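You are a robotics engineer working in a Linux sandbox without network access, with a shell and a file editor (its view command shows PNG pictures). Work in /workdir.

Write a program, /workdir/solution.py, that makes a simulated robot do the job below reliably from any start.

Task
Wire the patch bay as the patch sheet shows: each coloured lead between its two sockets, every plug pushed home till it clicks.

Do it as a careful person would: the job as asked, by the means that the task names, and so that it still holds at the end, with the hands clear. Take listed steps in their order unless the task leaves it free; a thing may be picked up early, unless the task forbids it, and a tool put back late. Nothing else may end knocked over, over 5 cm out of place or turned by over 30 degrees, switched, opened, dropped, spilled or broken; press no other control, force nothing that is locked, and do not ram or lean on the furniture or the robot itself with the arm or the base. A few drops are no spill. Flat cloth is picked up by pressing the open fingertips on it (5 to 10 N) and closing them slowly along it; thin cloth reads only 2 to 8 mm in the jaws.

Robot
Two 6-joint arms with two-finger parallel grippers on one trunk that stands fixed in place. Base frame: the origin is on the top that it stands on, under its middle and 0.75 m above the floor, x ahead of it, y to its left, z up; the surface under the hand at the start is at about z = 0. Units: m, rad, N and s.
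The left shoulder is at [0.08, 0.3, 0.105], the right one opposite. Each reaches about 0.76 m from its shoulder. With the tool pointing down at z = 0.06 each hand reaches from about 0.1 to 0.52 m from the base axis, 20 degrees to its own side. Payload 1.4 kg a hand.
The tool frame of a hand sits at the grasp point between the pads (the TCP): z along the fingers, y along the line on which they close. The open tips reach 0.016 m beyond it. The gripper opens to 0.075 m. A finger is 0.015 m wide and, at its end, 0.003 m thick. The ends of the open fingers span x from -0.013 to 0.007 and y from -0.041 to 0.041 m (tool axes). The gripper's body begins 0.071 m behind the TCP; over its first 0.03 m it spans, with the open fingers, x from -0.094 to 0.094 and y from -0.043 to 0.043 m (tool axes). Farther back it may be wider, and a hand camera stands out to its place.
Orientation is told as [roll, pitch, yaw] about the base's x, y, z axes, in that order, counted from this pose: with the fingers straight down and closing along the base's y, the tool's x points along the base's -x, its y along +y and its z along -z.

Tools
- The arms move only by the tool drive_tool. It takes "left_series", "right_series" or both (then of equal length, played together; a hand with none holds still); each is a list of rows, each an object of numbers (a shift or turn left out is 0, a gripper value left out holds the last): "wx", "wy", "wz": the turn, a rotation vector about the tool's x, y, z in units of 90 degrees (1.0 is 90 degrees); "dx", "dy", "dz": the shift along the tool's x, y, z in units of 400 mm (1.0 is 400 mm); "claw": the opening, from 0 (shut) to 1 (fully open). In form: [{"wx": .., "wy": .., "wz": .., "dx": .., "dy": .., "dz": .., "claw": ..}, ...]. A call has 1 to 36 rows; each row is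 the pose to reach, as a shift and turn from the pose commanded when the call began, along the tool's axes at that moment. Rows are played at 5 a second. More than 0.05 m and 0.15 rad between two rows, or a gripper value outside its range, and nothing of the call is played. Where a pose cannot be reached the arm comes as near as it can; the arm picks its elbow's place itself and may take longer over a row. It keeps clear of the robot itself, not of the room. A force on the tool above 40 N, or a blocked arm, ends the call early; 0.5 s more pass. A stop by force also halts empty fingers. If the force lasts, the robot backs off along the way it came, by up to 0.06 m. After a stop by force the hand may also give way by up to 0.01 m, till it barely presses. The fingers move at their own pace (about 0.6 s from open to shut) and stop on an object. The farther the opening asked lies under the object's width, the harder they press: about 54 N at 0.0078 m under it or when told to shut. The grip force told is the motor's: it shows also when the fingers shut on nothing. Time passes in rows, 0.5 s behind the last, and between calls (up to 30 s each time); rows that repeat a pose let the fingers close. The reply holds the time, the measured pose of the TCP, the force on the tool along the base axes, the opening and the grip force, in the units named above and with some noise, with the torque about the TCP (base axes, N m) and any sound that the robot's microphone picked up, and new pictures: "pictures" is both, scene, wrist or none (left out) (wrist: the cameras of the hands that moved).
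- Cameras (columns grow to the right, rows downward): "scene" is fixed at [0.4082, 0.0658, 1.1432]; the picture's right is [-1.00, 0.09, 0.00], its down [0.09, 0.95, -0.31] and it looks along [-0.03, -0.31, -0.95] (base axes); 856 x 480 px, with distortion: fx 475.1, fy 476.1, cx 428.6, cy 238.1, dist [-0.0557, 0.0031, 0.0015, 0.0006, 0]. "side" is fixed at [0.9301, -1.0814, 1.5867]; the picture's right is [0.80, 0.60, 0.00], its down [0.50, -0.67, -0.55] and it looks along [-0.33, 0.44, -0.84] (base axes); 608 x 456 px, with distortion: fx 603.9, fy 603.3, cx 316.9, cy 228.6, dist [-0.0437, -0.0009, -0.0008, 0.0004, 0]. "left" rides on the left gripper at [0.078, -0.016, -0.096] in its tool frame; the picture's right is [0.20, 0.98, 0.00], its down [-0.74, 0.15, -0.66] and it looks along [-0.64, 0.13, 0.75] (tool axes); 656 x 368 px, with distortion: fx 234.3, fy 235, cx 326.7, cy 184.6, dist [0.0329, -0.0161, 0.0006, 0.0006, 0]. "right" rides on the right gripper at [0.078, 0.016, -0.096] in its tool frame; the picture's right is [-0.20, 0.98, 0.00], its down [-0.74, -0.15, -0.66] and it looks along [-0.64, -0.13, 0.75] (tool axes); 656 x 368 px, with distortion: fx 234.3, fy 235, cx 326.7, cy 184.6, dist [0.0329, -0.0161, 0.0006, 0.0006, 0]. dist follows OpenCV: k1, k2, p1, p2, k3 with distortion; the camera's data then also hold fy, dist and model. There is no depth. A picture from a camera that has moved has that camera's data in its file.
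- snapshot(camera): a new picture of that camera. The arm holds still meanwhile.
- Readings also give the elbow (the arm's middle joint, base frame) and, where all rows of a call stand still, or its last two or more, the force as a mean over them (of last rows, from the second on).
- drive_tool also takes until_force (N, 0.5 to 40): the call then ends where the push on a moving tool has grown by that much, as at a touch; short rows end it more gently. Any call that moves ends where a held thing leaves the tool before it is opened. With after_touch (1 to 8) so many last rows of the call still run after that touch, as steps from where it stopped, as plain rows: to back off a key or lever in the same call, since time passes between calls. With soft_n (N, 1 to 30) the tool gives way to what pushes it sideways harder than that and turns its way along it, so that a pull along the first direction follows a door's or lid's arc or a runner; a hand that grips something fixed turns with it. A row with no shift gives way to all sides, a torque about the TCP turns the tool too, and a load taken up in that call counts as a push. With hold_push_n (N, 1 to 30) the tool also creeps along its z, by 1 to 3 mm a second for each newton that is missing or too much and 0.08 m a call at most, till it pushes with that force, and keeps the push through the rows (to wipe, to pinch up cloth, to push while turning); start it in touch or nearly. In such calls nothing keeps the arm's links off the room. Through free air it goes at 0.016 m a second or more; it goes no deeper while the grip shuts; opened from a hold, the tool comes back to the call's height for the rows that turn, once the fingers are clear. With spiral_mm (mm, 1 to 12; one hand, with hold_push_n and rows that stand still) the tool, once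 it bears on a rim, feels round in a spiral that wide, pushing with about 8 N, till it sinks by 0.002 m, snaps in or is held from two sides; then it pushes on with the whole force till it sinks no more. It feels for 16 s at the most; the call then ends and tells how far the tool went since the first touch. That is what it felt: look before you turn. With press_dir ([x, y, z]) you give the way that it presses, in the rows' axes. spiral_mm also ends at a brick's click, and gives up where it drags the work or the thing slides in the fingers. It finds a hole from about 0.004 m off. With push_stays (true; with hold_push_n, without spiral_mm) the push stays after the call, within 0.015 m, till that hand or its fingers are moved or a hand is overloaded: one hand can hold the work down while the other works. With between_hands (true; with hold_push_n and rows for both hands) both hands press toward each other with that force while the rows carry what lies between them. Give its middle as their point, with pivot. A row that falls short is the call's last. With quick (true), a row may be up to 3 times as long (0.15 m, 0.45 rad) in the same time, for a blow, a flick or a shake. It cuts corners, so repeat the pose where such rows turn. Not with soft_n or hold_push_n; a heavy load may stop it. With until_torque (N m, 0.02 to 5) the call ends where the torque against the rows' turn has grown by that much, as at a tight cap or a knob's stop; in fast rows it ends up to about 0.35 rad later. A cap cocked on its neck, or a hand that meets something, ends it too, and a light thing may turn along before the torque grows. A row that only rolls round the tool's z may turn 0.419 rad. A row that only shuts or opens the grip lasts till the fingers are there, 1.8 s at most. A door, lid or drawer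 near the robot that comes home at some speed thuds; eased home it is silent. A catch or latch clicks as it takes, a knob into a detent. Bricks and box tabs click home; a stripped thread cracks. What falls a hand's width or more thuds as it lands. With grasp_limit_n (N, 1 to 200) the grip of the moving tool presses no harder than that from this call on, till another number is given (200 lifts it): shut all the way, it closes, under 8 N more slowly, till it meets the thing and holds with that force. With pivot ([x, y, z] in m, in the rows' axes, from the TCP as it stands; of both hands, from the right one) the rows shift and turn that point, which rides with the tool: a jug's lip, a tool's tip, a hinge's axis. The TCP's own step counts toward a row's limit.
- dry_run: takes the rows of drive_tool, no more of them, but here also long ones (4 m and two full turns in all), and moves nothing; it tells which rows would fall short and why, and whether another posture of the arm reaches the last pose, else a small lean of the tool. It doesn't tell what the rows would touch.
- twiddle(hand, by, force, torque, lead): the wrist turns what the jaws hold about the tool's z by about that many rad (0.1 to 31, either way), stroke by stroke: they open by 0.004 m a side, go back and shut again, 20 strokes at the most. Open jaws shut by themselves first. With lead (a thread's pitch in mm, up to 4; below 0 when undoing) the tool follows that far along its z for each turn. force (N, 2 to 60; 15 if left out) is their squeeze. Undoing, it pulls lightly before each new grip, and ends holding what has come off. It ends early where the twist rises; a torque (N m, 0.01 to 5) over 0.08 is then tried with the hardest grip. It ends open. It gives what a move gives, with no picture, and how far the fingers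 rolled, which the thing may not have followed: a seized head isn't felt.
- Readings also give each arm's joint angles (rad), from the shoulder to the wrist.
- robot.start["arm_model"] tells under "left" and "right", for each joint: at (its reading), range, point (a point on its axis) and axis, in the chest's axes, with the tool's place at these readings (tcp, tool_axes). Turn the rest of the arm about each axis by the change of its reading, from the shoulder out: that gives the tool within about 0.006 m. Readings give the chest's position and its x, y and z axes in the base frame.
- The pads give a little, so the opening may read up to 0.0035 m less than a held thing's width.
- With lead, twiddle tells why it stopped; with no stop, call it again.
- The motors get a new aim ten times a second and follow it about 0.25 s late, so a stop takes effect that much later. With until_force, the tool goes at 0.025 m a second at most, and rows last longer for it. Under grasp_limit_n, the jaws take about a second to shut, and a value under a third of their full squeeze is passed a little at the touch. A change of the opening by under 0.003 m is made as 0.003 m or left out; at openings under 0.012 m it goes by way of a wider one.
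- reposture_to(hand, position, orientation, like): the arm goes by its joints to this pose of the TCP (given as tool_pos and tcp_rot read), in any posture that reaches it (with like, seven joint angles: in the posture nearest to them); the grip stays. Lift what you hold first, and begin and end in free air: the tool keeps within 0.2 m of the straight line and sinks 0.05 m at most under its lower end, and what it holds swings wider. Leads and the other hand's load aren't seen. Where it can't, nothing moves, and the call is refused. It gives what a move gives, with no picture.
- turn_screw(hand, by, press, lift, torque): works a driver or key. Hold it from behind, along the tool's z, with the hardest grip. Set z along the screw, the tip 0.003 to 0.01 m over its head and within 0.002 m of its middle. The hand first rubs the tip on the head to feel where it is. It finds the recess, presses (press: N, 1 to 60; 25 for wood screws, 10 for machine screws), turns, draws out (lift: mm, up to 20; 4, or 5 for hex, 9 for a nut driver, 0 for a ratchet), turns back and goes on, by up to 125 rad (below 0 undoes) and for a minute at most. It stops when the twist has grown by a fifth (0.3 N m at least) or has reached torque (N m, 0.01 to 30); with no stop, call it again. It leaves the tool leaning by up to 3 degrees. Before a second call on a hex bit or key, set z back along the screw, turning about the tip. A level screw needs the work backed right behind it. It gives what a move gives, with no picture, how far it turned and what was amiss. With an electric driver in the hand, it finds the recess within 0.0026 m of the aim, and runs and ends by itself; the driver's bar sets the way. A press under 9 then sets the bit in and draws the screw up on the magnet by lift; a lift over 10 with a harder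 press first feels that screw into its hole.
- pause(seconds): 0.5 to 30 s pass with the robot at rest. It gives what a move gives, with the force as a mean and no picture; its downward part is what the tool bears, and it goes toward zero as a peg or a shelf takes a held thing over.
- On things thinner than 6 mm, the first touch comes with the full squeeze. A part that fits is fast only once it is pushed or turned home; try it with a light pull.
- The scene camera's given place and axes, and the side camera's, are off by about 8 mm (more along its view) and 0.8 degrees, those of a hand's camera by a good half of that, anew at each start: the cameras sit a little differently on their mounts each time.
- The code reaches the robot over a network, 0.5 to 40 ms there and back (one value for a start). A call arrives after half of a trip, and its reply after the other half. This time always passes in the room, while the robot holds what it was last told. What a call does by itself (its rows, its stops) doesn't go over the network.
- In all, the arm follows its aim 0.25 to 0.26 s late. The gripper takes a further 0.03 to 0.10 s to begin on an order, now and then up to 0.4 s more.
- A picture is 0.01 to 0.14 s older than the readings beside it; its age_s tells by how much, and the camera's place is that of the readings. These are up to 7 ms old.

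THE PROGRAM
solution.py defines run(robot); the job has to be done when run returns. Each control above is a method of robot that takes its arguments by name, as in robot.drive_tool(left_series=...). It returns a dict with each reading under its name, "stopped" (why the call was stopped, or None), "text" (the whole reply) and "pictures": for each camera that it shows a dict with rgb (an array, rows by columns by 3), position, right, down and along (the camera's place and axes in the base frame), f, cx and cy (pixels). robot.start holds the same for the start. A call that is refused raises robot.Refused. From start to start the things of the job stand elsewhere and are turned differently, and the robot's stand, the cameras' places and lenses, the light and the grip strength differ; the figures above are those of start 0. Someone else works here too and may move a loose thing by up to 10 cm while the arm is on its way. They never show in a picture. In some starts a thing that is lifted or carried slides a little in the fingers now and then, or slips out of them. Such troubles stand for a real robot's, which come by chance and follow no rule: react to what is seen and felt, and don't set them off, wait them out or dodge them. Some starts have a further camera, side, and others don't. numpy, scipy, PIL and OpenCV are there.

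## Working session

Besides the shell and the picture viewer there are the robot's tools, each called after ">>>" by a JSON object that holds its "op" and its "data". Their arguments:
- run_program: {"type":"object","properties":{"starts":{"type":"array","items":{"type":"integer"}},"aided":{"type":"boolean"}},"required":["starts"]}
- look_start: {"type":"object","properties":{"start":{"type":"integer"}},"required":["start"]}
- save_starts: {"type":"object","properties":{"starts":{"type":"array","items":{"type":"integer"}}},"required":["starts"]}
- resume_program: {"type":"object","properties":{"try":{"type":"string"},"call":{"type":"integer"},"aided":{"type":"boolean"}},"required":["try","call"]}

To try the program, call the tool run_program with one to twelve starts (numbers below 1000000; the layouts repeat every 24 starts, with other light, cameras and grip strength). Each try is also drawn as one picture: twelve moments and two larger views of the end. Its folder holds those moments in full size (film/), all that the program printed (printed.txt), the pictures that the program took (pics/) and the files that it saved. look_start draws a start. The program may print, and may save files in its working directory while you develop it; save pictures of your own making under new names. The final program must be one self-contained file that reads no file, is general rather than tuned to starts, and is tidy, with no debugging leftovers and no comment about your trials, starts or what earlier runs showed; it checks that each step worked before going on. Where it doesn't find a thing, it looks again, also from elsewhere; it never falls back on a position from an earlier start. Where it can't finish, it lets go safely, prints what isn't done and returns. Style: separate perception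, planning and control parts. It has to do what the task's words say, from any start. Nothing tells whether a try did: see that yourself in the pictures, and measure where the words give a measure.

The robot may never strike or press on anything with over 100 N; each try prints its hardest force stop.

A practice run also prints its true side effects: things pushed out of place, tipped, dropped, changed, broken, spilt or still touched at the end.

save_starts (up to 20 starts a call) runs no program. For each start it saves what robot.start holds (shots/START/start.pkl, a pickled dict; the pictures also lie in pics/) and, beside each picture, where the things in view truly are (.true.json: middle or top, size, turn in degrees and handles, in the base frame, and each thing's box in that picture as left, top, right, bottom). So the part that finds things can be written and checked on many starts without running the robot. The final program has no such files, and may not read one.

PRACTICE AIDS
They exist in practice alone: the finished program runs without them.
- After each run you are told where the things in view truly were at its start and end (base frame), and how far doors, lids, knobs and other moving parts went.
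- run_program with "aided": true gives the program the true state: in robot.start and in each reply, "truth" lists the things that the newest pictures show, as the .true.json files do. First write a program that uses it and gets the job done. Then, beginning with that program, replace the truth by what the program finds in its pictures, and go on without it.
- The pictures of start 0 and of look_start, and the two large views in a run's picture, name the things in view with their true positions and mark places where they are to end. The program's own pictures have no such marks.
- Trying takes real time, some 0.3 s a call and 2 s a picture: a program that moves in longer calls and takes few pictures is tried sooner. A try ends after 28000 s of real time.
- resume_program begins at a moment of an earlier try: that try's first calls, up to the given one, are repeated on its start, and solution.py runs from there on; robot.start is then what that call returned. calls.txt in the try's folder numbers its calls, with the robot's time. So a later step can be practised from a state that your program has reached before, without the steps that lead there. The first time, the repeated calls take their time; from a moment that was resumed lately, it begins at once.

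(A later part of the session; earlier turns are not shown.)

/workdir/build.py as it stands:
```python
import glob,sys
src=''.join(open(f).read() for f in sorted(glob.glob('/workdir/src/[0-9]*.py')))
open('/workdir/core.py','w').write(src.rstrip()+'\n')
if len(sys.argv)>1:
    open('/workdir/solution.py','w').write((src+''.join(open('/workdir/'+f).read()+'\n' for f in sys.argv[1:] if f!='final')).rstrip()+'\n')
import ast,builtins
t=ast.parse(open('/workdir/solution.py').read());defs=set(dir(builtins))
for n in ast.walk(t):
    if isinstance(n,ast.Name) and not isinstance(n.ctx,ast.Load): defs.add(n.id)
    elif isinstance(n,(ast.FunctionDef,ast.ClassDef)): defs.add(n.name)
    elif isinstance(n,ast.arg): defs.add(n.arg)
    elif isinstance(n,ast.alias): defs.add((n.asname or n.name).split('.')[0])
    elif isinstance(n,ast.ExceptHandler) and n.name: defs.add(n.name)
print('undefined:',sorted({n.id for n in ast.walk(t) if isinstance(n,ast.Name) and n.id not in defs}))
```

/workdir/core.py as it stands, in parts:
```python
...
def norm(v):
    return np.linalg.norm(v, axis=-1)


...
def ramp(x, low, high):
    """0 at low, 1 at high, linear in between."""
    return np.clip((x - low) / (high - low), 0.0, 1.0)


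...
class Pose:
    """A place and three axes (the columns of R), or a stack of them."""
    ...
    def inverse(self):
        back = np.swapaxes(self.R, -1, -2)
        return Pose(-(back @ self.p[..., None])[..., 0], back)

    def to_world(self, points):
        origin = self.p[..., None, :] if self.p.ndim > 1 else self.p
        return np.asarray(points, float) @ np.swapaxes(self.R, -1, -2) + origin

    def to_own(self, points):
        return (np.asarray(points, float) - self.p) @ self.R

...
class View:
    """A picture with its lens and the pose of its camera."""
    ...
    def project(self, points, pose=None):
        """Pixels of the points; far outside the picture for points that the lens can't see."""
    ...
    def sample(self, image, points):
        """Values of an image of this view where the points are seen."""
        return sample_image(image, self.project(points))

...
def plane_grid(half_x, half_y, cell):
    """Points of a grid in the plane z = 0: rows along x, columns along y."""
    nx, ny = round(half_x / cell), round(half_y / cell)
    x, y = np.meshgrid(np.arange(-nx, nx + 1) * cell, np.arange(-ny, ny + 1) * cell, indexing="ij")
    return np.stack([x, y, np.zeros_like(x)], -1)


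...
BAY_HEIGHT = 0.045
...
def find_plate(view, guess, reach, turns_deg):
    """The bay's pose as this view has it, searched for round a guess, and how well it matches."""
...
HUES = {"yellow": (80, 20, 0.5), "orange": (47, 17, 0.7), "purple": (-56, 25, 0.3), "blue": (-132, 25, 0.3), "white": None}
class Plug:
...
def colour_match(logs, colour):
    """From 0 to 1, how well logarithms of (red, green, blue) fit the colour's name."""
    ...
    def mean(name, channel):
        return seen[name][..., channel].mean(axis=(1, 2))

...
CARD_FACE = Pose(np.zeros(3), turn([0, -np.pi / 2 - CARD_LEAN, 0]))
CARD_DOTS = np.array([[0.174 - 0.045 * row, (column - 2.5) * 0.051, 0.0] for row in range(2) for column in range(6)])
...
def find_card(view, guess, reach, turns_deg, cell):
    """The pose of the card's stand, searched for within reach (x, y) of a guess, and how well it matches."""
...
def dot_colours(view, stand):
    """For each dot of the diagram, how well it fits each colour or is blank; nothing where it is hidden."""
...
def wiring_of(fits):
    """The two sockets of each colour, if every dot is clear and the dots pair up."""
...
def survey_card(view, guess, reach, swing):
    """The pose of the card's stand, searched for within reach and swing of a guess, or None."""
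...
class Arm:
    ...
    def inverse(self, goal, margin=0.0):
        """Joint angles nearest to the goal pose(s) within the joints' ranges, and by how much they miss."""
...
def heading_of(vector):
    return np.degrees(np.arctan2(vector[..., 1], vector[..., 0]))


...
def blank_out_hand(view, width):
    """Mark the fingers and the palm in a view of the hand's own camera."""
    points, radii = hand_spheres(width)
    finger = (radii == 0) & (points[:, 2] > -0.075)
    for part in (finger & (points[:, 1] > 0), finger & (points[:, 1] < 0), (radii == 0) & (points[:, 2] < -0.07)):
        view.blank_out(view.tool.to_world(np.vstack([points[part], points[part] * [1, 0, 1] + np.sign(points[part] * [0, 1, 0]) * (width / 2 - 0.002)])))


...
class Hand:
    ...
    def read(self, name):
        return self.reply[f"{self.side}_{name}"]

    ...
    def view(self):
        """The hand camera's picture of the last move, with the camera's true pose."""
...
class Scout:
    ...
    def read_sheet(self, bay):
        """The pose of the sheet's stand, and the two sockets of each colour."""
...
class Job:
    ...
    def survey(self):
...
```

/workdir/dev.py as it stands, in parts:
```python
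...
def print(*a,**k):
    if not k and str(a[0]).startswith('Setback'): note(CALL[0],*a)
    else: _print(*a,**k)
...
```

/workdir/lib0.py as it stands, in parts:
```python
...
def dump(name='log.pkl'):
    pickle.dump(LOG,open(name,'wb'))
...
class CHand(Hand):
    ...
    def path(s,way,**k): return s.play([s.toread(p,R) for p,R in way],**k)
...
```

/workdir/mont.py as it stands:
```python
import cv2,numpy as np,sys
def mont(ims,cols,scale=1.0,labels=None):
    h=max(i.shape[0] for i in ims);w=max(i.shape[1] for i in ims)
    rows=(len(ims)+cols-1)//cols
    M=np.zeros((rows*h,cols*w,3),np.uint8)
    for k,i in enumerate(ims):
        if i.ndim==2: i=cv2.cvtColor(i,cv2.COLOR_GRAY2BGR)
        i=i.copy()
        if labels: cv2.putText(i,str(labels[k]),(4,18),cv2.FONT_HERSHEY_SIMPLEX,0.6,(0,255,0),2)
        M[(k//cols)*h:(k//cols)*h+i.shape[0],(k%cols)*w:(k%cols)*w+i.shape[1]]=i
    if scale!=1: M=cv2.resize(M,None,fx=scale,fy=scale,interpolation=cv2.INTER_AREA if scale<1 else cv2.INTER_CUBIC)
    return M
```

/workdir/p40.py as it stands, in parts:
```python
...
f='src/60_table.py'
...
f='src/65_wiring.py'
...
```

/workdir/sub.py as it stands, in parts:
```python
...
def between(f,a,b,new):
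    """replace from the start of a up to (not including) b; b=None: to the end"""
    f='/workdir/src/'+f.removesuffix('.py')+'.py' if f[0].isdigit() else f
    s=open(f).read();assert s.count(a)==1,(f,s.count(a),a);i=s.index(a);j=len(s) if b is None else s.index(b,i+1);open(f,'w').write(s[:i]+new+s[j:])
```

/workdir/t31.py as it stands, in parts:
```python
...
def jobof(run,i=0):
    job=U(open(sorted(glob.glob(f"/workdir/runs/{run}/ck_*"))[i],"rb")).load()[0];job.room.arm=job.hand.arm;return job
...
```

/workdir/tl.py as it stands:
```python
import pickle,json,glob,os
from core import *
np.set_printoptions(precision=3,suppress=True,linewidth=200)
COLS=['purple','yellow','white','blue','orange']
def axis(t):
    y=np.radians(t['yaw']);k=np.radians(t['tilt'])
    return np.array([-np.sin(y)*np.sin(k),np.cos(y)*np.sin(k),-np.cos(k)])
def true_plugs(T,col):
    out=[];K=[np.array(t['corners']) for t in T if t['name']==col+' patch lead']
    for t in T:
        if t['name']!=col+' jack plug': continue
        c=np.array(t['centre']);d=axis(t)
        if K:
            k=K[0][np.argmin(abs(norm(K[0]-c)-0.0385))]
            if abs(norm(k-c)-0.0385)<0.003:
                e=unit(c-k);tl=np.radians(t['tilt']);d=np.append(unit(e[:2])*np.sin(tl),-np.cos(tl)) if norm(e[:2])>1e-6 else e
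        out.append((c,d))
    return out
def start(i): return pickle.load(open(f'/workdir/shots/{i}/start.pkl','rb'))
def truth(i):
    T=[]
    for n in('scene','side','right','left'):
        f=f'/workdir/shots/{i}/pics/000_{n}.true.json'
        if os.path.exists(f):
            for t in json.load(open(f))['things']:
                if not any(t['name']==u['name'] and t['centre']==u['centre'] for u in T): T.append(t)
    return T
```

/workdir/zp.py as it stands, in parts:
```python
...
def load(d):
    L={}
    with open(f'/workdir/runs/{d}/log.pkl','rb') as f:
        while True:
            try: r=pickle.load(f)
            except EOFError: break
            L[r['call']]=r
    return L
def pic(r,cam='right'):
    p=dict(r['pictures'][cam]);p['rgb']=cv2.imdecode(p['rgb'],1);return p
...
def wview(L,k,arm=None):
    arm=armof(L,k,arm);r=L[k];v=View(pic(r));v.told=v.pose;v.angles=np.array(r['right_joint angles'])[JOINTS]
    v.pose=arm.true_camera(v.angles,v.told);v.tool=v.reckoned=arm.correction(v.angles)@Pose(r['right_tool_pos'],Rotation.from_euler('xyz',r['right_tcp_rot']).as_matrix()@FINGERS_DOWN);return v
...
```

View /workdir/runs/052_start3010/film.png

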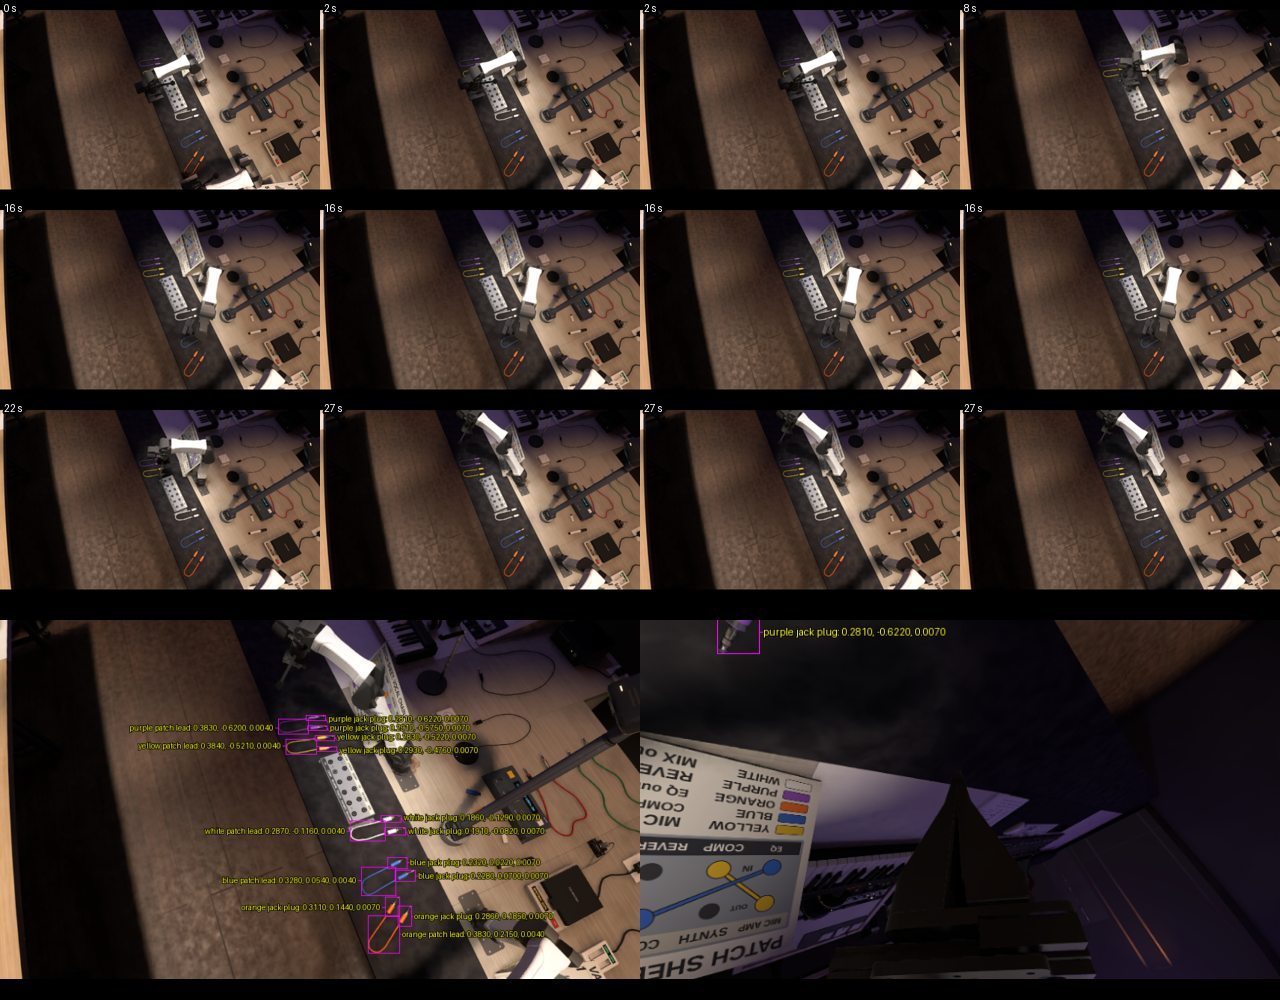

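```bash
cd /workdir && cat zp.py | head -60; cat t31.py | head -40; cat pv.py; ls runs/052_start3010 runs/052_start3010/pics
```

```text
import sys,pickle
from tl import *
from mont import mont
def load(d):
    L={}
    with open(f'/workdir/runs/{d}/log.pkl','rb') as f:
        while True:
            try: r=pickle.load(f)
            except EOFError: break
            L[r['call']]=r
    return L
def pic(r,cam='right'):
    p=dict(r['pictures'][cam]);p['rgb']=cv2.imdecode(p['rgb'],1);return p
def armof(L,k,arm0=None):
    arm=arm0 or Arm(L[0],'right');arm.offsets,arm.mount,arm.shift=L[k]['cal'];return arm
def wview(L,k,arm=None):
    arm=armof(L,k,arm);r=L[k];v=View(pic(r));v.told=v.pose;v.angles=np.array(r['right_joint angles'])[JOINTS]
    v.pose=arm.true_camera(v.angles,v.told);v.tool=v.reckoned=arm.correction(v.angles)@Pose(r['right_tool_pos'],Rotation.from_euler('xyz',r['right_tcp_rot']).as_matrix()@FINGERS_DOWN);return v
def draw(v,P,im,s=1):
    for p in P:
        eye=v.pose.p-p.middle;n=unit(np.cross(p.axis,eye))
        for a,b,r in ((SHOULDER,SHAFT,BARREL_RADIUS),(SHAFT,TIP,SHAFT_RADIUS)):
            q=v.project(np.array([p.at(a)+r*n,p.at(b)+r*n,p.at(b)-r*n,p.at(a)-r*n]));cv2.polylines(im,[np.round(((q+0.5)*s-0.5)*16).astype(np.int32)],True,(0,255,0),1,cv2.LINE_AA,4)
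from zp import *
import glob,core
class U(pickle.Unpickler):
    def persistent_load(s,k): return None if k in('robot','reply') else getattr(core,k[1:])
def jobof(run,i=0):
    job=U(open(sorted(glob.glob(f"/workdir/runs/{run}/ck_*"))[i],"rb")).load()[0];job.room.arm=job.hand.arm;return job
if __name__=='__main__':
  for run in ('030_start0',):
    job=jobof(run);F=job.fitter;room=job.room;arm=job.hand.arm
    for n,taken in ((0,[1,2]),(1,[2]),(2,[1,3]),(3,[4]),(4,[3]),(5,[4]),(6,[0]),(7,[0,1]),(9,[2]),(10,[3]),(11,[4])):
        h=best_heading(room,room.holes[n],taken);t=55 if n<6 else 45;p=tool_at(PAD,room.holes[n]+0.032*UP,h,t);o=room.holes[n]*[1,1,0]
        place=o-0.036*ahead(h);z=p.to_world(CORNER)[2]
        P=[stance_near(arm,room,CORNER,place+zz*UP,h,s) for zz,s in ((z+0.004,t),(z+0.03,min(t,50)),(0.275,42))]+[stance_near(arm,room,PAD,o-0.01*ahead(h)+0.23*UP,h,30.0),stance_near(arm,room,PAD,o-0.036*ahead(h)+0.22*UP,h,40.0)]
        print(n,h,*['%.0f/%.0f c%.0f t%.0f|'%(*stance_of(q),(q.to_world(CORNER)-o)@ahead(h)*1e3,(q.to_world(FINGERTIP)-o)@ahead(h)*1e3) for q in P],arm.reaches(tool_at(FINGERTIP,o+0.14*UP,h,15.),0.03),'%.0f'%(room.clearance(tool_at(FINGERTIP,o+0.09*UP,h,15.))*1e3))
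# pv.py run:call,call,... [run:call,...]  -> v/a.png, wrist pictures turned upright and brightened
from zp import *
ims=[];lab=[];crop='full' not in sys.argv
for a in sys.argv[1:]:
    if ':' not in a: continue
    d,ks=a.split(':');L=load(d)
    for k in map(int,ks.split(',')):
        while "right" not in L.get(k,{}).get("pictures",{}): k-=1
        r=L[k];cam='right' if 'right' in r['pictures'] else list(r['pictures'])[0]
        im=pic(r,cam)['rgb'][...,::-1]
        if cam=='right':
            im=im[::-1,::-1]
            if crop: im=im[40:,150:550]
        ims.append((255*(im/255.)**0.6).astype(np.uint8));lab.append(f'{d[9:]}:{k}')
cv2.imwrite('v/a.png',mont(ims,min(len(ims),4 if crop else 2),1,lab))
runs/052_start3010:
calls.txt
film
film.png
log.pkl
pics
printed.txt
solution.py
trace.txt

runs/052_start3010/pics:
000_left.json
000_left.png
000_right.json
000_right.png
000_scene.json
000_scene.png
000_side.json
000_side.png
003_scene.json
003_scene.png
004_right.json
004_right.png
005_right.json
005_right.png
006_right.json
006_right.png
008_right.json
008_right.png
009_right.json
009_right.png
012_scene.json
012_scene.png
013_right.json
013_right.png
015_right.json
015_right.png
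016_right.json
016_right.png
017_right.json
017_right.png
```

```bash
cd /workdir && cat src/10_geometry.py | sed -n 1,260p
```

```text
"""Wire the patch bay as the patch sheet shows.

Parts: geometry, perception (bay, sheet, plugs), arm model, planning, control, the job.
Units are metres and radians unless a name says otherwise.
"""
import re
from collections import Counter, namedtuple
from itertools import cycle, product

import cv2
import numpy as np
from scipy.optimize import least_squares
from scipy.spatial.transform import Rotation

# =============================================================================
# Geometry
# =============================================================================

UP = np.array([0.0, 0.0, 1.0])
FINGERS_DOWN = np.diag([-1.0, 1.0, -1.0])


def norm(v):
    return np.linalg.norm(v, axis=-1)


def unit(v):
    v = np.asarray(v, float)
    return v / np.maximum(norm(v), 1e-9)[..., None]


def ramp(x, low, high):
    """0 at low, 1 at high, linear in between."""
    return np.clip((x - low) / (high - low), 0.0, 1.0)


def turn(rotvec):
    rotvec = np.asarray(rotvec, float)
    return Rotation.from_rotvec(rotvec.reshape(-1, 3)).as_matrix().reshape(rotvec.shape + (3,))


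def rotvec_of(R):
    return Rotation.from_matrix(R.reshape(-1, 3, 3)).as_rotvec().reshape(R.shape[:-1])


def attitude(heading_deg, tilt_deg=0.0, roll_deg=0.0):
    """Tool axes; a positive tilt lowers the camera and swings the fingers away from it."""
    heading, tilt, roll = (np.radians(angle)[..., None] for angle in (heading_deg, tilt_deg, roll_deg))
    return turn(heading * UP) @ turn(tilt * [0, -1, 0]) @ turn(roll * [1, 0, 0]) @ FINGERS_DOWN


class Pose:
    """A place and three axes (the columns of R), or a stack of them."""

    def __init__(self, p, R=None):
        self.p = np.asarray(p, float)
        self.R = np.eye(3) if R is None else np.asarray(R, float)

    @staticmethod
    def stack(poses):
        return Pose([pose.p for pose in poses], [pose.R for pose in poses])

    @staticmethod
    def placing(own_point, at, R):
        """The pose with axes R that brings its own point to the place at."""
        p = at - R @ own_point
        return Pose(p, np.broadcast_to(R, p.shape + (3,)))

    def __getitem__(self, index):
        return Pose(self.p[index], self.R[index])

    def __matmul__(self, other):
        return Pose(self.p + (self.R @ other.p[..., None])[..., 0], self.R @ other.R)

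    def inverse(self):
        back = np.swapaxes(self.R, -1, -2)
        return Pose(-(back @ self.p[..., None])[..., 0], back)

    def to_world(self, points):
        origin = self.p[..., None, :] if self.p.ndim > 1 else self.p
        return np.asarray(points, float) @ np.swapaxes(self.R, -1, -2) + origin

    def to_own(self, points):
        return (np.asarray(points, float) - self.p) @ self.R

    def shifted(self, step):
        return Pose(self.p + step, self.R)

    def nudged(self, step):
        """Shifted by step[:3] and turned by step[3:], both along the outer axes."""
        return Pose(self.p + step[:3], turn(step[3:]) @ self.R)

    def gap_to(self, other):
        """Distance and angle to another pose."""
        return norm(other.p - self.p), norm(rotvec_of(np.swapaxes(self.R, -1, -2) @ other.R))


class View:
    """A picture with its lens and the pose of its camera."""

    def __init__(self, picture):
        self.rgb = np.asarray(picture["rgb"])
        u, _, vt = np.linalg.svd(np.column_stack([picture[k] for k in ("right", "down", "along")]))
        self.pose = Pose(picture["position"], u @ vt)
        self.focal = np.array([picture["f"], picture.get("fy", picture["f"])], float)
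        self.middle = np.array([picture["cx"], picture["cy"]], float)
        self.dist = np.asarray(picture.get("dist", np.zeros(5)), float)
        self.open = np.ones(self.rgb.shape[:2], np.float32)
        self.logs = np.log(self.rgb.astype(np.float32) + 6)
        self.grey = np.log(self.rgb.mean(axis=2, dtype=np.float32) + 12)
        self.channels = {}

    def project(self, points, pose=None):
        """Pixels of the points; far outside the picture for points that the lens can't see."""
        own = (pose or self.pose).to_own(points)
        depth = np.maximum(own[..., 2], 1e-4)
        x, y = own[..., 0] / depth, own[..., 1] / depth
        r2 = np.minimum(x * x + y * y, 3.5)
        k1, k2, p1, p2, k3 = self.dist
        gain = 1 + r2 * (k1 + r2 * (k2 + r2 * k3))
        bent = np.stack([x * gain + 2 * p1 * np.clip(x * y, -2, 2) + p2 * (r2 + 2 * np.minimum(x * x, r2)),
                         y * gain + 2 * p2 * np.clip(x * y, -2, 2) + p1 * (r2 + 2 * np.minimum(y * y, r2))], -1)
        return np.clip(bent * self.focal + self.middle, -2e4, 2e4)

    def rays(self, pixels):
        lens = np.array([[self.focal[0], 0, self.middle[0]], [0, self.focal[1], self.middle[1]], [0, 0, 1]])
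        flat = cv2.undistortPoints(np.asarray(pixels, float).reshape(-1, 1, 2), lens, self.dist).reshape(-1, 2)
        return unit(np.column_stack([flat, np.ones(len(flat))]) @ self.pose.R.T)

    def sample(self, image, points):
        """Values of an image of this view where the points are seen."""
        return sample_image(image, self.project(points))

    def blank_out(self, corners):
        """Mark what a convex thing with these corners hides."""
        shares = np.linspace(0, 1, 12)[:, None, None, None]
        edges = (shares * corners[:, None] + (1 - shares) * corners).reshape(-1, 3)
        own = self.pose.to_own(edges)
        edges = edges[norm(own[:, :2]) < 1.85 * own[:, 2]]
        if len(edges) > 2:
            cv2.fillConvexPoly(self.open, cv2.convexHull(self.project(edges).astype(np.int32)), 0.0)


def sample_image(image, pixels):
    """Interpolated values at the pixels; 0 outside the image."""
    flat = pixels.reshape(-1, 2).astype(np.float32)
    padded = np.vstack([flat, np.zeros((-len(flat) % 512, 2), np.float32)]).reshape(-1, 512, 2)
    values = cv2.remap(image, padded, None, cv2.INTER_LINEAR, borderMode=cv2.BORDER_CONSTANT)
    return values.reshape((-1,) + image.shape[2:])[:len(flat)].reshape(pixels.shape[:-1] + image.shape[2:])


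def plane_grid(half_x, half_y, cell):
    """Points of a grid in the plane z = 0: rows along x, columns along y."""
    nx, ny = round(half_x / cell), round(half_y / cell)
    x, y = np.meshgrid(np.arange(-nx, nx + 1) * cell, np.arange(-ny, ny + 1) * cell, indexing="ij")
    return np.stack([x, y, np.zeros_like(x)], -1)


def peak_of(scores):
    """Height of the highest peak, and its offset in cells from the middle of the scores."""
    i, j = np.unravel_index(np.argmax(scores), scores.shape)
    place = np.array([i, j], float)
    if 0 < i < scores.shape[0] - 1 and 0 < j < scores.shape[1] - 1:
        for axis, (before, at, after) in enumerate((scores[i - 1:i + 2, j], scores[i, j - 1:j + 2])):
            place[axis] += 0.5 * (before - after) / min(before + after - 2 * at, -1e-9)
    return float(scores[i, j]), place - (np.array(scores.shape) - 1) / 2
```

```bash
cd /workdir && cat > t63.py <<'E'
from zp import *
import core
np.set_printoptions(precision=2,suppress=True,linewidth=170)
L=load('052_start3010')
ims=[]
v0=View(pic(L[3],'scene'));seenbay,_=find_plate(v0,Pose([0.3,-0.3,BAY_HEIGHT]),0.25,range(-30,31,3))
bay=Pose([0.2902,-0.2901,0.045],seenbay.R);fix=bay@seenbay.inverse()
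place=bay.p*[1,1,0];stand=None;fits=0
for k in (10,11,12,13,14):
    if k==10: v=View(pic(L[k],'scene'));v.pose=fix@v.pose
    else: v=wview(L,k);blank_out_hand(v,0.004)
    guess=stand or Pose(place+[-0.13,-0.25,0])
    seen=survey_card(v,guess,(0.02,0.025),0) if stand else survey_card(v,guess,(0.22,0.45),40)
    im=(255*(v.rgb[...,::-1]/255.)**0.6).astype(np.uint8).copy()
    if seen:
        stand=stand or seen;f=dot_colours(v,seen);fits=fits+f
        print(k,seen.p,heading_of(seen.R[:,0]),find_card(v,seen,(0.002,0.002),[0],0.002)[1]);print(f.T)
        for q in v.project((seen@CARD_FACE).to_world(CARD_DOTS)): cv2.circle(im,tuple(int(x) for x in q),2,(0,255,0),1)
    else: print(k,None)
    if k==10:
        c=v.project((stand@CARD_FACE).to_world([0.12,0,0])).astype(int);im=cv2.resize(im[max(c[1]-60,0):c[1]+60,c[0]-100:c[0]+100],(656,368),interpolation=cv2.INTER_CUBIC)
    ims.append(im)
print(fits.T)
cv2.imwrite('v/a.png',mont(ims,2,1,[str(i) for i in range(5)]))
E
python3 t63.py; grep -n "HUES" -A22 src/30_plugs.py | sed -n 1,70p
```

```text
10 [ 0.13 -0.52  0.  ] -12.000000000000002 0.48439544439315796
[[0.   0.   0.   0.   0.   0.   0.74 0.   0.   0.   0.   0.  ]
 [0.   0.   0.68 0.   0.   0.   0.   0.   0.58 0.   0.   0.  ]
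 [0.   0.   0.   1.   0.   0.   0.   0.   0.   0.   1.   0.  ]
 [0.   1.   0.   0.   0.   0.   0.   0.   0.   0.   0.   0.  ]
 [0.   0.   0.   0.   1.   0.   0.   0.   0.   1.   0.   0.  ]
 [1.   0.   0.   0.   0.   0.46 0.   1.   0.   0.   0.   0.  ]]
11 [ 0.12 -0.55  0.  ] -13.000000000000002 0.4961644411087036
[[0.   0.   0.   0.   0.   0.   0.   0.   0.   0.   0.   0.  ]
 [0.   0.   0.   0.   0.   0.   0.   0.   0.   0.   0.   0.  ]
 [0.   0.   0.   0.   0.   0.   0.   0.   0.   0.   0.   0.  ]
 [0.   0.   0.   0.   0.   0.   0.   0.   0.17 0.   0.   0.  ]
 [0.32 0.   0.   0.   0.   0.   0.23 0.43 0.48 0.18 0.34 0.  ]
 [0.   0.   0.   0.   0.   0.   0.   0.   0.   0.   0.   0.  ]]
12 [ 0.12 -0.57  0.  ] -13.000000000000002 0.5757293701171875
[[0.   0.   0.   0.   0.   0.   0.   0.95 0.   0.   0.   0.  ]
 [0.   0.   0.   1.   0.   0.   0.   0.   0.   1.   0.   0.  ]
 [0.   0.   0.   0.   1.   0.   0.   0.   0.   0.   0.   1.  ]
 [0.   0.   1.   0.   0.   0.   0.71 0.   0.   0.   0.   0.  ]
 [0.   0.   0.   0.   0.   1.   0.   0.   0.   0.   1.   0.  ]
 [0.   0.19 0.   0.   0.   0.   0.06 0.   1.   0.   0.   0.  ]]
13 [ 0.11 -0.58  0.  ] -13.000000000000002 0.5099459886550903
[[1. 0. 0. 0. 0. 0. 0. 1. 0. 0. 0. 0.]
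 [0. 0. 0. 1. 0. 0. 0. 0. 0. 1. 0. 0.]
 [0. 0. 0. 0. 1. 0. 0. 0. 0. 0. 0. 0.]
 [0. 0. 1. 0. 0. 0. 1. 0. 0. 0. 0. 0.]
 [0. 0. 0. 0. 0. 0. 0. 0. 0. 0. 1. 0.]
 [0. 1. 0. 0. 0. 0. 0. 0. 1. 0. 0. 0.]]
14 None
[[1.   0.   0.   0.   0.   0.   0.74 1.95 0.   0.   0.   0.  ]
 [0.   0.   0.68 2.   0.   0.   0.   0.   0.58 2.   0.   0.  ]
 [0.   0.   0.   1.   2.   0.   0.   0.   0.   0.   1.   1.  ]
 [0.   1.   2.   0.   0.   0.   1.71 0.   0.17 0.   0.   0.  ]
 [0.32 0.   0.   0.   1.   1.   0.23 0.43 0.48 1.18 2.34 0.  ]
 [1.   1.19 0.   0.   0.   0.46 0.06 1.   2.   0.   0.   0.  ]]
12:HUES = {"yellow": (80, 20, 0.5), "orange": (47, 17, 0.7), "purple": (-56, 25, 0.3), "blue": (-132, 25, 0.3), "white": None}
13-
14-
15-class Plug:
16-    """A plug's middle and the direction of its tip, or a stack of them."""
17-
18-    def __init__(self, middle, axis, score=0.0):
19-        self.middle, self.axis, self.score = np.asarray(middle, float), unit(axis), score
20-        self.doubt = 0.0
21-
22-    @staticmethod
23-    def through(point, place, axis):
24-        """The plug whose given place along it lies at the point."""
25-        return Plug(point - place * unit(axis), axis)
26-
27-    def at(self, place):
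28-        return self.middle + place * self.axis
29-
30-    @property
31-    def tip(self):
32-        return self.at(TIP)
33-
34-    @property
--
56:    if not HUES.get(colour):
57-        lit = ramp(logs[..., 1], 3.0, 4.2) if colour == "white" else 1.0
58-        return lit * ramp(np.hypot(u - 0.04, v - 0.04), 0.45, 0.22)
59:    hue, spread, least = HUES[colour]
60-    off = (np.degrees(np.arctan2(v, u)) - hue + 180) % 360 - 180
61-    return ramp(chroma, 0.5 * least, 1.3 * least) * ramp(abs(off), 1.2 * spread, 0.6 * spread)
62-
63-
64-def channels_of(view, colour):
65-    """Brightness, two chroma channels and the match with the colour, as one image."""
66-    if colour not in view.channels:
67-        logs = cv2.GaussianBlur(view.logs, (0, 0), 0.8)
68-        image = np.dstack([cv2.GaussianBlur(view.grey, (0, 0), 0.5), logs[..., 0] - logs[..., 1],
69-                           logs[..., 1] - logs[..., 2], colour_match(logs, colour)])
70-        view.channels[colour] = image.astype(np.float32)
71-    return view.channels[colour]
72-
73-
74-def probe_table():
75-    """Groups of points on a plug as a camera sees it.
76-
77-    A point is (along, aside, toward the camera) in metres, then (along, aside) in steps of about a pixel.
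78-    """
79-    def front(place, radius, angle, step=0):
80-        return place, radius * np.sin(angle), radius * np.cos(angle), step, 0
81-
--
142:    if HUES.get(colour):
143-        score -= 0.7 * mean("beside", 3) + 0.7 * seen["collar"][:, 1, :, 3].mean(axis=1)
144-    inside = (skin[..., 0] > 0).all(axis=(1, 2))
145-    return inside * score * (0.4 + 0.6 * ramp(tint, 0.0, 0.4)) / (6.0 + 1.2 * shaft)
146-
147-
148-def best_plug(judge, build, seeds, spread, rounds=7, starts=4, count=150):
149-    """Climb from the best seeds to the parameters whose plug the judge likes most.
150-
151-    build makes plugs of parameters; judge(plugs, blur) scores them; spread is how far apart the seeds are.
152-    """
153-    random = np.random.default_rng(0)
154-    scores = np.concatenate([judge(build(seeds[i:i + 2000]), 0.002) for i in range(0, len(seeds), 2000)])
155-    chosen = []
156-    for index in np.argsort(-scores)[:200]:
157-        if len(chosen) < starts and all(np.abs((seeds[index] - other) / spread).max() > 2 for other in chosen):
158-            chosen.append(seeds[index])
159-    found = []
160-    for centre in chosen:
```

View /workdir/v/a.png

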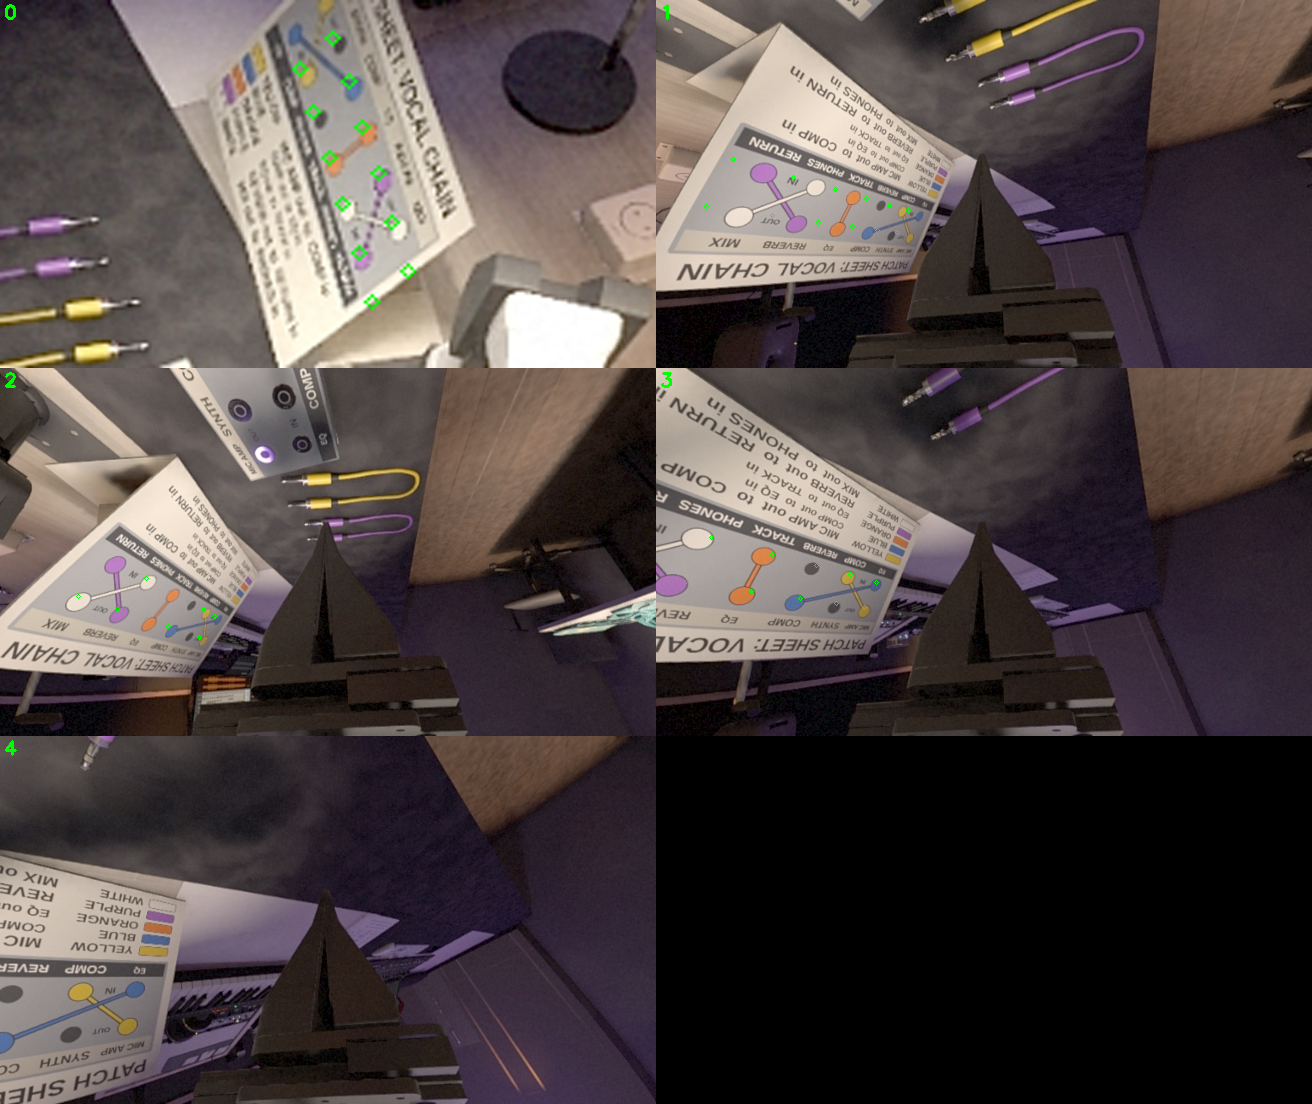

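```bash
cd /workdir && cat src/55_room.py; cat sub.py
```

```text
# =============================================================================
# Planning: what the hand has to keep clear of
# =============================================================================

PAD = np.array([-0.004, 0.0, 0.012])
FINGERTIP = np.array([-0.003, 0.0, 0.016])
CORNER = np.array([-0.094, 0.0, -0.071])
ARCH_TOP = 0.22
# Shares of the way from the shoulder to the elbow, and the room that the upper arm needs round them.
UPPER_ARM = np.array([(0.2, 0.052), (0.3, 0.048), (0.4, 0.044), (0.55, 0.044), (0.7, 0.044), (0.85, 0.044), (1.0, 0.048)])


def ahead(heading_deg):
    angle = np.radians(heading_deg)
    return np.stack([np.cos(angle), np.sin(angle), np.zeros_like(angle)], -1)


def heading_of(vector):
    return np.degrees(np.arctan2(vector[..., 1], vector[..., 0]))


def stance_of(pose):
    """Heading and tilt of the tool, in degrees."""
    heading = heading_of(np.cross(pose.R[:, 1], UP))
    return heading, np.degrees(np.arctan2(pose.R[:, 2] @ ahead(heading), -pose.R[2, 2]))


def tool_at(point, place, heading, tilt):
    """The tool pose(s) with that heading and tilt that bring a point of the tool to the place."""
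    return Pose.placing(point, place, attitude(heading, tilt))


def hand_spheres(width):
    """Centres and radii of spheres along the edges of the fingers, the palm and the camera, in the tool's frame."""
    spheres = [(x, side * (width / 2 + 0.003 + 0.022 * part), 0.016 - 0.087 * part, 0.0)
               for part in np.linspace(0, 1, 6) for side in (-1, 1)
               for x in np.linspace(0.007, -0.013 - 0.082 * part, 2 + round(2 * part))]
    spheres += [(x, y, z, 0.0) for x in (-0.095, -0.05, 0.0) for y in (-0.043, 0.0, 0.043) for z in (-0.071, -0.101)]
    spheres += [(0.085, 0.016, -0.105, 0.028), (0.04, 0.008, -0.115, 0.025), (0.0, 0.0, -0.13, 0.04), (0.0, 0.0, -0.19, 0.04)]
    spheres = np.array(spheres)
    return spheres[:, :3], spheres[:, 3]


def blank_out_hand(view, width):
    """Mark the fingers and the palm in a view of the hand's own camera."""
    points, radii = hand_spheres(width)
    finger = (radii == 0) & (points[:, 2] > -0.075)
    for part in (finger & (points[:, 1] > 0), finger & (points[:, 1] < 0), (radii == 0) & (points[:, 2] < -0.07)):
        view.blank_out(view.tool.to_world(np.vstack([points[part], points[part] * [1, 0, 1] + np.sign(points[part] * [0, 1, 0]) * (width / 2 - 0.002)])))


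def box_gaps(beyond):
    """How far points are from a box, given by how much they lie beyond each of its faces."""
    return norm(np.maximum(beyond, 0)) + np.minimum(beyond.max(axis=-1), 0)


class Room:
    """The bay, the sheet's stand and the robot's own trunk and shoulder, and the arm that moves among them."""

    def __init__(self, bay, stand, arm):
        self.bay, self.stand, self.arm = bay, stand, arm
        self.shoulder = arm.points[0]
        self.holes = bay.to_world(SOCKETS)

    def stand_gaps(self, points):
        x, y, z = np.moveaxis(self.stand.to_own(points), -1, 0)
        return box_gaps(np.stack([x * np.cos(CARD_LEAN) + z * np.sin(CARD_LEAN), -x - STAND_DEPTH,
                                  abs(y) - CARD_HALF_WIDTH, z - CARD_LENGTH * np.cos(CARD_LEAN)], -1))

    def gaps(self, points, headroom=0.0):
        """How far points are from the nearest of these things; headroom makes the bay that much taller."""
        own = self.bay.to_own(points)
        bay = box_gaps(np.concatenate([abs(own[..., :2]) - BAY_HALF, own[..., 2:] - headroom], -1))
        shoulder = np.maximum(norm(points[..., :2] - self.shoulder[:2]) - 0.06, points[..., 2] - 0.135)
        return np.minimum.reduce([bay, self.stand_gaps(points), shoulder, norm(points[..., :2]) - 0.088])

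    def clearance(self, poses, width=0.03, headroom=0.0):
        """How far the hand is from the nearest of these things at the pose(s)."""
        centres, radii = hand_spheres(width)
        return (self.gaps(poses.to_world(centres), headroom) - radii).min(axis=-1)

    def burden(self, poses, gap, margin):
        """By how many centimetres the upper arm is too near the sheet at the poses.

        It is infinite where the hand isn't clear by the gap, or a joint is within the margin of its limit.
        """
        burden = np.full(poses.p.shape[:-1], np.inf)
        clear = self.clearance(poses) > gap
        if clear.any():
            joints, reached = self.arm.posture(poses[clear], margin)
            axis = joints[:, 1, None] + UPPER_ARM[:, :1] * (joints[:, 2] - joints[:, 1])[:, None]
            burden[clear] = np.where(reached, 100 * (UPPER_ARM[:, 1] - self.stand_gaps(axis)).max(axis=-1, initial=0), np.inf)
        return burden

    def choose(self, paths, costs, gap, margin):
        """The number of the path, or single pose, whose cost and worst burden add up to the least. None if none will do."""
        order, best, least = np.argsort(costs, kind="stable"), None, np.inf
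        for start in range(0, len(order), 60):
            batch = order[start:start + 60]
            if costs[batch[0]] >= least:
                break
            totals = costs[batch] + self.burden(paths[batch], gap, margin).reshape(len(batch), -1).max(axis=1)
            if totals.min() < least:
                best, least = batch[totals.argmin()], totals.min()
        return best

    def best_of(self, poses, costs, gap, margin=0.03):
        """The pose that is chosen so, or else the cheapest."""
        best = self.choose(poses, costs, gap, margin)
        return poses[costs.argmin() if best is None else best]

    def blank_out(self, view):
        """Mark the bay and the sheet in a view as no place for a lead that lies on the table."""
        box = grid_of([-1, 1], [-1, 1], [-1, 0]) * np.append(BAY_HALF - 0.002, BAY_HEIGHT)
        card = grid_of([0.005, CARD_LENGTH], [-CARD_HALF_WIDTH, CARD_HALF_WIDTH], [0])
        foot = grid_of([-1, 1], [-1, 1], [-1]) * np.append(BAY_HALF + [0.0, BAY_FOOT], BAY_HEIGHT - 0.002)
        view.blank_out(self.bay.to_world(box))
        view.blank_out(self.bay.to_world(foot))
        view.blank_out((self.stand @ CARD_FACE).to_world(card))


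def sub(f,old,new):
    f='/workdir/src/'+f.removesuffix('.py')+'.py' if f[0].isdigit() else f
    s=open(f).read();assert s.count(old)==1,(f,s.count(old),old[:60]);open(f,'w').write(s.replace(old,new))
def between(f,a,b,new):
    """replace from the start of a up to (not including) b; b=None: to the end"""
    f='/workdir/src/'+f.removesuffix('.py')+'.py' if f[0].isdigit() else f
    s=open(f).read();assert s.count(a)==1,(f,s.count(a),a);i=s.index(a);j=len(s) if b is None else s.index(b,i+1);open(f,'w').write(s[:i]+new+s[j:])
```

```bash
cd /workdir && cat > t64.py <<'E'
# dataset of sheet views
from zp import *
import glob,re,os
D={}
for f in sorted(glob.glob('runs/*/trace.txt')):
    d=f.split('/')[1];s=int(d.split('start')[1])
    T=open(f).read()
    m=re.search(r"(\d+) survey.read_sheet[^\n]*\n(\d+) snapshot",T);b=re.search(r'< calibrate \[(\S+) (\S+) (\S+)\]',T)
    if not m or not b or s in D: continue
    try: L=load(d)
    except Exception as e: continue
    k=int(m[2]);k0=int(re.search(r'(\d+) snapshot',T)[1])
    if k not in L or k0 not in L: continue
    v0=View(pic(L[k0],'scene'));seen,sc=find_plate(v0,Pose([0.3,-0.3,BAY_HEIGHT]),0.25,range(-30,31,3))
    if sc<0.5: continue
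    bay=Pose(np.array([float(x) for x in b.groups()])/1000)
    try:
        from t31 import jobof
        fix=jobof(d).scout.scene_fix
    except Exception: fix=bay@seen.inverse()
    D[s]=(d,L[k]['pictures']['scene'],fix.p,fix.R,bay.p)
pickle.dump(D,open('sheets.pkl','wb'));print(len(D),sorted(D))
E
timeout 550 python3 t64.py
```

```text
69 [0, 1, 2, 3, 4, 6, 7, 8, 9, 11, 13, 14, 16, 17, 18, 19, 20, 21, 22, 23, 26, 28, 30, 33, 35, 40, 41, 43, 46, 47, 1009, 1010, 1011, 1012, 1013, 1014, 1016, 1017, 1018, 1019, 2401, 2405, 2407, 2408, 2413, 2415, 2419, 2421, 2422, 3000, 3001, 3002, 3003, 3004, 3005, 3006, 3008, 3009, 3010, 3011, 3012, 3013, 3014, 3016, 3017, 3018, 3019, 3020, 3021]
```

```bash
cd /workdir && cat > p53.py <<'E'
from sub import *
between('35_sheet','def dot_colours(view, stand):','def wiring_of(fits):','''def read_dots(view, stand):
    """The stand, slid sideways till the dots of the diagram match, and how well each of those fits each colour or is blank.

    A dot that is hidden fits nothing.
    """
    angles = np.radians(np.arange(0, 360, 30))
    circle = np.column_stack([np.cos(angles), np.sin(angles), 0 * angles])
    shifts = plane_grid(0.006, 0.076, 0.002).reshape(-1, 3)
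    inner, outer = ((stand @ CARD_FACE).to_world(shifts[:, None, None] + CARD_DOTS[:, None] + radius * circle)
                    for radius in (0.005, 0.0135))
    rings = view.sample(view.logs, inner) - np.median(view.sample(view.logs, outer), axis=2, keepdims=True)
    shown = view.sample(view.open, inner).min(axis=2) > 0.9
    best = np.argmax((shown * (norm(rings).min(axis=2).clip(0, 0.6) - 0.15)).sum(axis=1))
    logs = np.median(rings[best], axis=1)
    light, plain = logs.mean(axis=1), colour_match(logs, "grey")
    fits = [colour_match(logs, colour) if HUES[colour] else plain * ramp(light, 0.05, 0.25) for colour in HUES]
    fits = np.column_stack(fits + [plain * ramp(light, -0.15, -0.4)]) * shown[best, :, None]
    return stand @ Pose(shifts[best] * [0, 1, 0]), fits


''')
E
python3 p53.py; python3 build.py; cat > t65.py <<'E'
from zp import *
np.set_printoptions(precision=3,suppress=True,linewidth=170)
D=pickle.load(open('sheets.pkl','rb'));out={}
import os
C=pickle.load(open('sheets_fit.pkl','rb')) if os.path.exists('sheets_fit.pkl') else {}
W={'yellow': (0, 7), 'orange': (3, 9), 'purple': (4, 11), 'blue': (2, 6), 'white': (5, 10)}
for s in sorted(D,key=lambda s:(s%24,s)):
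    d,p,fp,fR,bay=D[s];v=View(pic({'pictures':{'scene':p}},'scene'));v.pose=Pose(fp,fR)@v.pose
    if s not in C: C[s]=survey_card(v,Pose(bay*[1,1,0]+[-0.13,-0.25,0]),(0.22,0.45),40)
    seen=C[s]
    if not seen: print(s%24,s,None);continue
    st,f=read_dots(v,seen);w=wiring_of(f)
    print(s%24,s,st.p[:2],round(heading_of(st.R[:,0])),'slid %.0f'%(seen.to_own(st.p)[1]*1e3),'OK' if w==W else w,'' if w==W else f.max(axis=1).round(1))
pickle.dump(C,open('sheets_fit.pkl','wb'))
E
timeout 550 python3 t65.py
```

```text
undefined: []
0 0 [ 0.183 -0.582] -2 slid -2 OK 
0 3000 [ 0.191 -0.585] -1 slid 0 OK 
1 1 [ 0.176 -0.541] -3 slid -2 OK 
1 1009 [ 0.178 -0.542] -3 slid 2 OK 
1 2401 [ 0.174 -0.537] -4 slid 0 None [1.  1.  1.  0.5 1.  0.1 1.  1.  1.  0.3 0.4 1. ]
1 3001 [ 0.175 -0.541] -3 slid 2 OK 
2 2 [ 0.147 -0.557] -5 slid 0 OK 
2 26 [ 0.144 -0.558] -6 slid 0 OK 
2 1010 [ 0.143 -0.556] -6 slid 0 OK 
2 3002 [ 0.146 -0.561] -5 slid 0 OK 
3 3 [ 0.162 -0.605] -11 slid 0 OK 
3 1011 [ 0.163 -0.607] -11 slid 0 OK 
3 3003 [ 0.165 -0.608] -10 slid 0 OK 
4 4 [ 0.179 -0.589] 6 slid -2 OK 
4 28 [ 0.17  -0.582] 4 slid 0 OK 
4 1012 [ 0.17  -0.588] 4 slid -2 None [0. 0. 1. 1. 1. 1. 1. 1. 1. 1. 1. 1.]
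4 3004 [ 0.166 -0.597] 4 slid 6 OK 
5 1013 [ 0.131 -0.539] -6 slid 2 OK 
5 2405 [ 0.125 -0.536] -7 slid 0 OK 
5 3005 [ 0.127 -0.534] -7 slid -2 OK 
6 6 [ 0.114 -0.577] -1 slid -6 None [0. 1. 1. 1. 1. 1. 1. 1. 1. 1. 1. 1.]
6 30 [ 0.135 -0.566] 1 slid -2 OK 
6 1014 [ 0.126 -0.572] 1 slid -2 OK 
6 3006 [ 0.113 -0.572] -1 slid -4 None [0.  0.  1.  1.  1.  1.  1.  1.  1.  0.9 1.  1. ]
7 7 [ 0.124 -0.57 ] -5 slid 0 OK 
7 2407 [ 0.124 -0.571] -5 slid -2 OK 
8 8 [ 0.178 -0.547] -1 slid -2 OK 
8 1016 [ 0.176 -0.501] -1 slid 48 None [0.  0.  0.  1.  1.  0.9 1.  1.  1.  1.  1.  0.1]
8 2408 [ 0.179 -0.546] -1 slid 0 OK 
8 3008 [ 0.181 -0.546] -1 slid 0 OK 
9 9 [ 0.15  -0.613] -15 slid 0 OK 
9 33 [ 0.15  -0.612] -15 slid -2 OK 
9 1017 [ 0.148 -0.61 ] -15 slid 0 None [0. 1. 1. 1. 1. 1. 1. 1. 1. 1. 1. 1.]
9 3009 [ 0.146 -0.612] -15 slid -2 OK 
10 1018 [ 0.121 -0.566] -13 slid 0 OK 
10 3010 [ 0.125 -0.565] -12 slid -42 OK 
11 11 [ 0.136 -0.56 ] 11 slid -2 OK 
11 35 [ 0.142 -0.562] 10 slid 0 OK 
11 1019 [ 0.14  -0.568] 11 slid 0 OK 
11 3011 [ 0.132 -0.564] 10 slid 0 OK 
12 3012 [ 0.151 -0.58 ] 1 slid -2 OK 
13 13 [ 0.155 -0.56 ] 9 slid -2 None [0.  1.  1.  1.  1.  1.  1.  1.  1.  0.9 1.  1. ]
13 2413 [ 0.15  -0.562] 9 slid 0 OK 
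13 3013 [ 0.161 -0.567] 10 slid 0 OK 
14 14 [ 0.095 -0.525] 29 slid 0 OK 
14 3014 [ 0.094 -0.527] 29 slid 2 OK 
15 2415 [ 0.173 -0.586] -4 slid 2 OK 
16 16 [ 0.174 -0.561] -3 slid 0 OK 
16 40 [ 0.17  -0.557] -5 slid 0 OK 
16 3016 [ 0.185 -0.539] -2 slid -2 OK 
17 17 [ 0.177 -0.574] -2 slid -2 OK 
17 41 [ 0.172 -0.566] -3 slid -2 OK 
17 3017 [ 0.174 -0.571] -3 slid 0 OK 
18 18 [ 0.152 -0.559] -10 slid 0 OK 
18 3018 [ 0.153 -0.56 ] -9 slid -2 OK 
19 19 [ 0.142 -0.566] -5 slid -2 OK 
19 43 [ 0.148 -0.566] -5 slid -2 OK 
19 2419 [ 0.151 -0.57 ] -4 slid 0 OK 
19 3019 [ 0.148 -0.571] -4 slid 0 OK 
20 20 [ 0.142 -0.566] -8 slid 0 OK 
20 3020 [ 0.132 -0.565] -9 slid -2 OK 
21 21 [ 0.131 -0.54 ] -2 slid 0 OK 
21 2421 [ 0.127 -0.536] -3 slid 0 OK 
21 3021 [ 0.128 -0.538] -2 slid 0 OK 
22 22 [ 0.183 -0.573] -2 slid -2 OK 
22 46 [ 0.187 -0.565] -2 slid -2 OK 
22 2422 [ 0.185 -0.565] -3 slid 2 OK 
23 23 [ 0.172 -0.553] 4 slid 2 OK 
23 47 [ 0.171 -0.556] 4 slid 0 OK 
```

```bash
cd /workdir && cat > t66.py <<'E'
from zp import *
D=pickle.load(open('sheets.pkl','rb'));C=pickle.load(open('sheets_fit.pkl','rb'));ims=[]
S=[1016,1012,6,3006,2401,13]
for s in S:
    d,p,fp,fR,bay=D[s];v=View(pic({'pictures':{'scene':p}},'scene'));v.pose=Pose(fp,fR)@v.pose
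    st=C[s];im=v.rgb[...,::-1].copy();im=cv2.copyMakeBorder(im,80,0,0,0,cv2.BORDER_CONSTANT)
    c=v.project((st@CARD_FACE).to_world([0.12,0,0])).astype(int)+[0,80]
    im=cv2.resize(im[c[1]-70:c[1]+70,c[0]-70:c[0]+70],None,fx=3,fy=3,interpolation=cv2.INTER_CUBIC)
    for q in v.project((st@CARD_FACE).to_world(CARD_DOTS)): cv2.circle(im,tuple(int(x) for x in (q+[0,80]-c+70.5)*3),2,(0,255,0),1)
    ims.append(im)
cv2.imwrite('v/a.png',mont(ims,3,1,[str(i) for i in S]))
E
python3 t66.py
```

```text
(no output)
```

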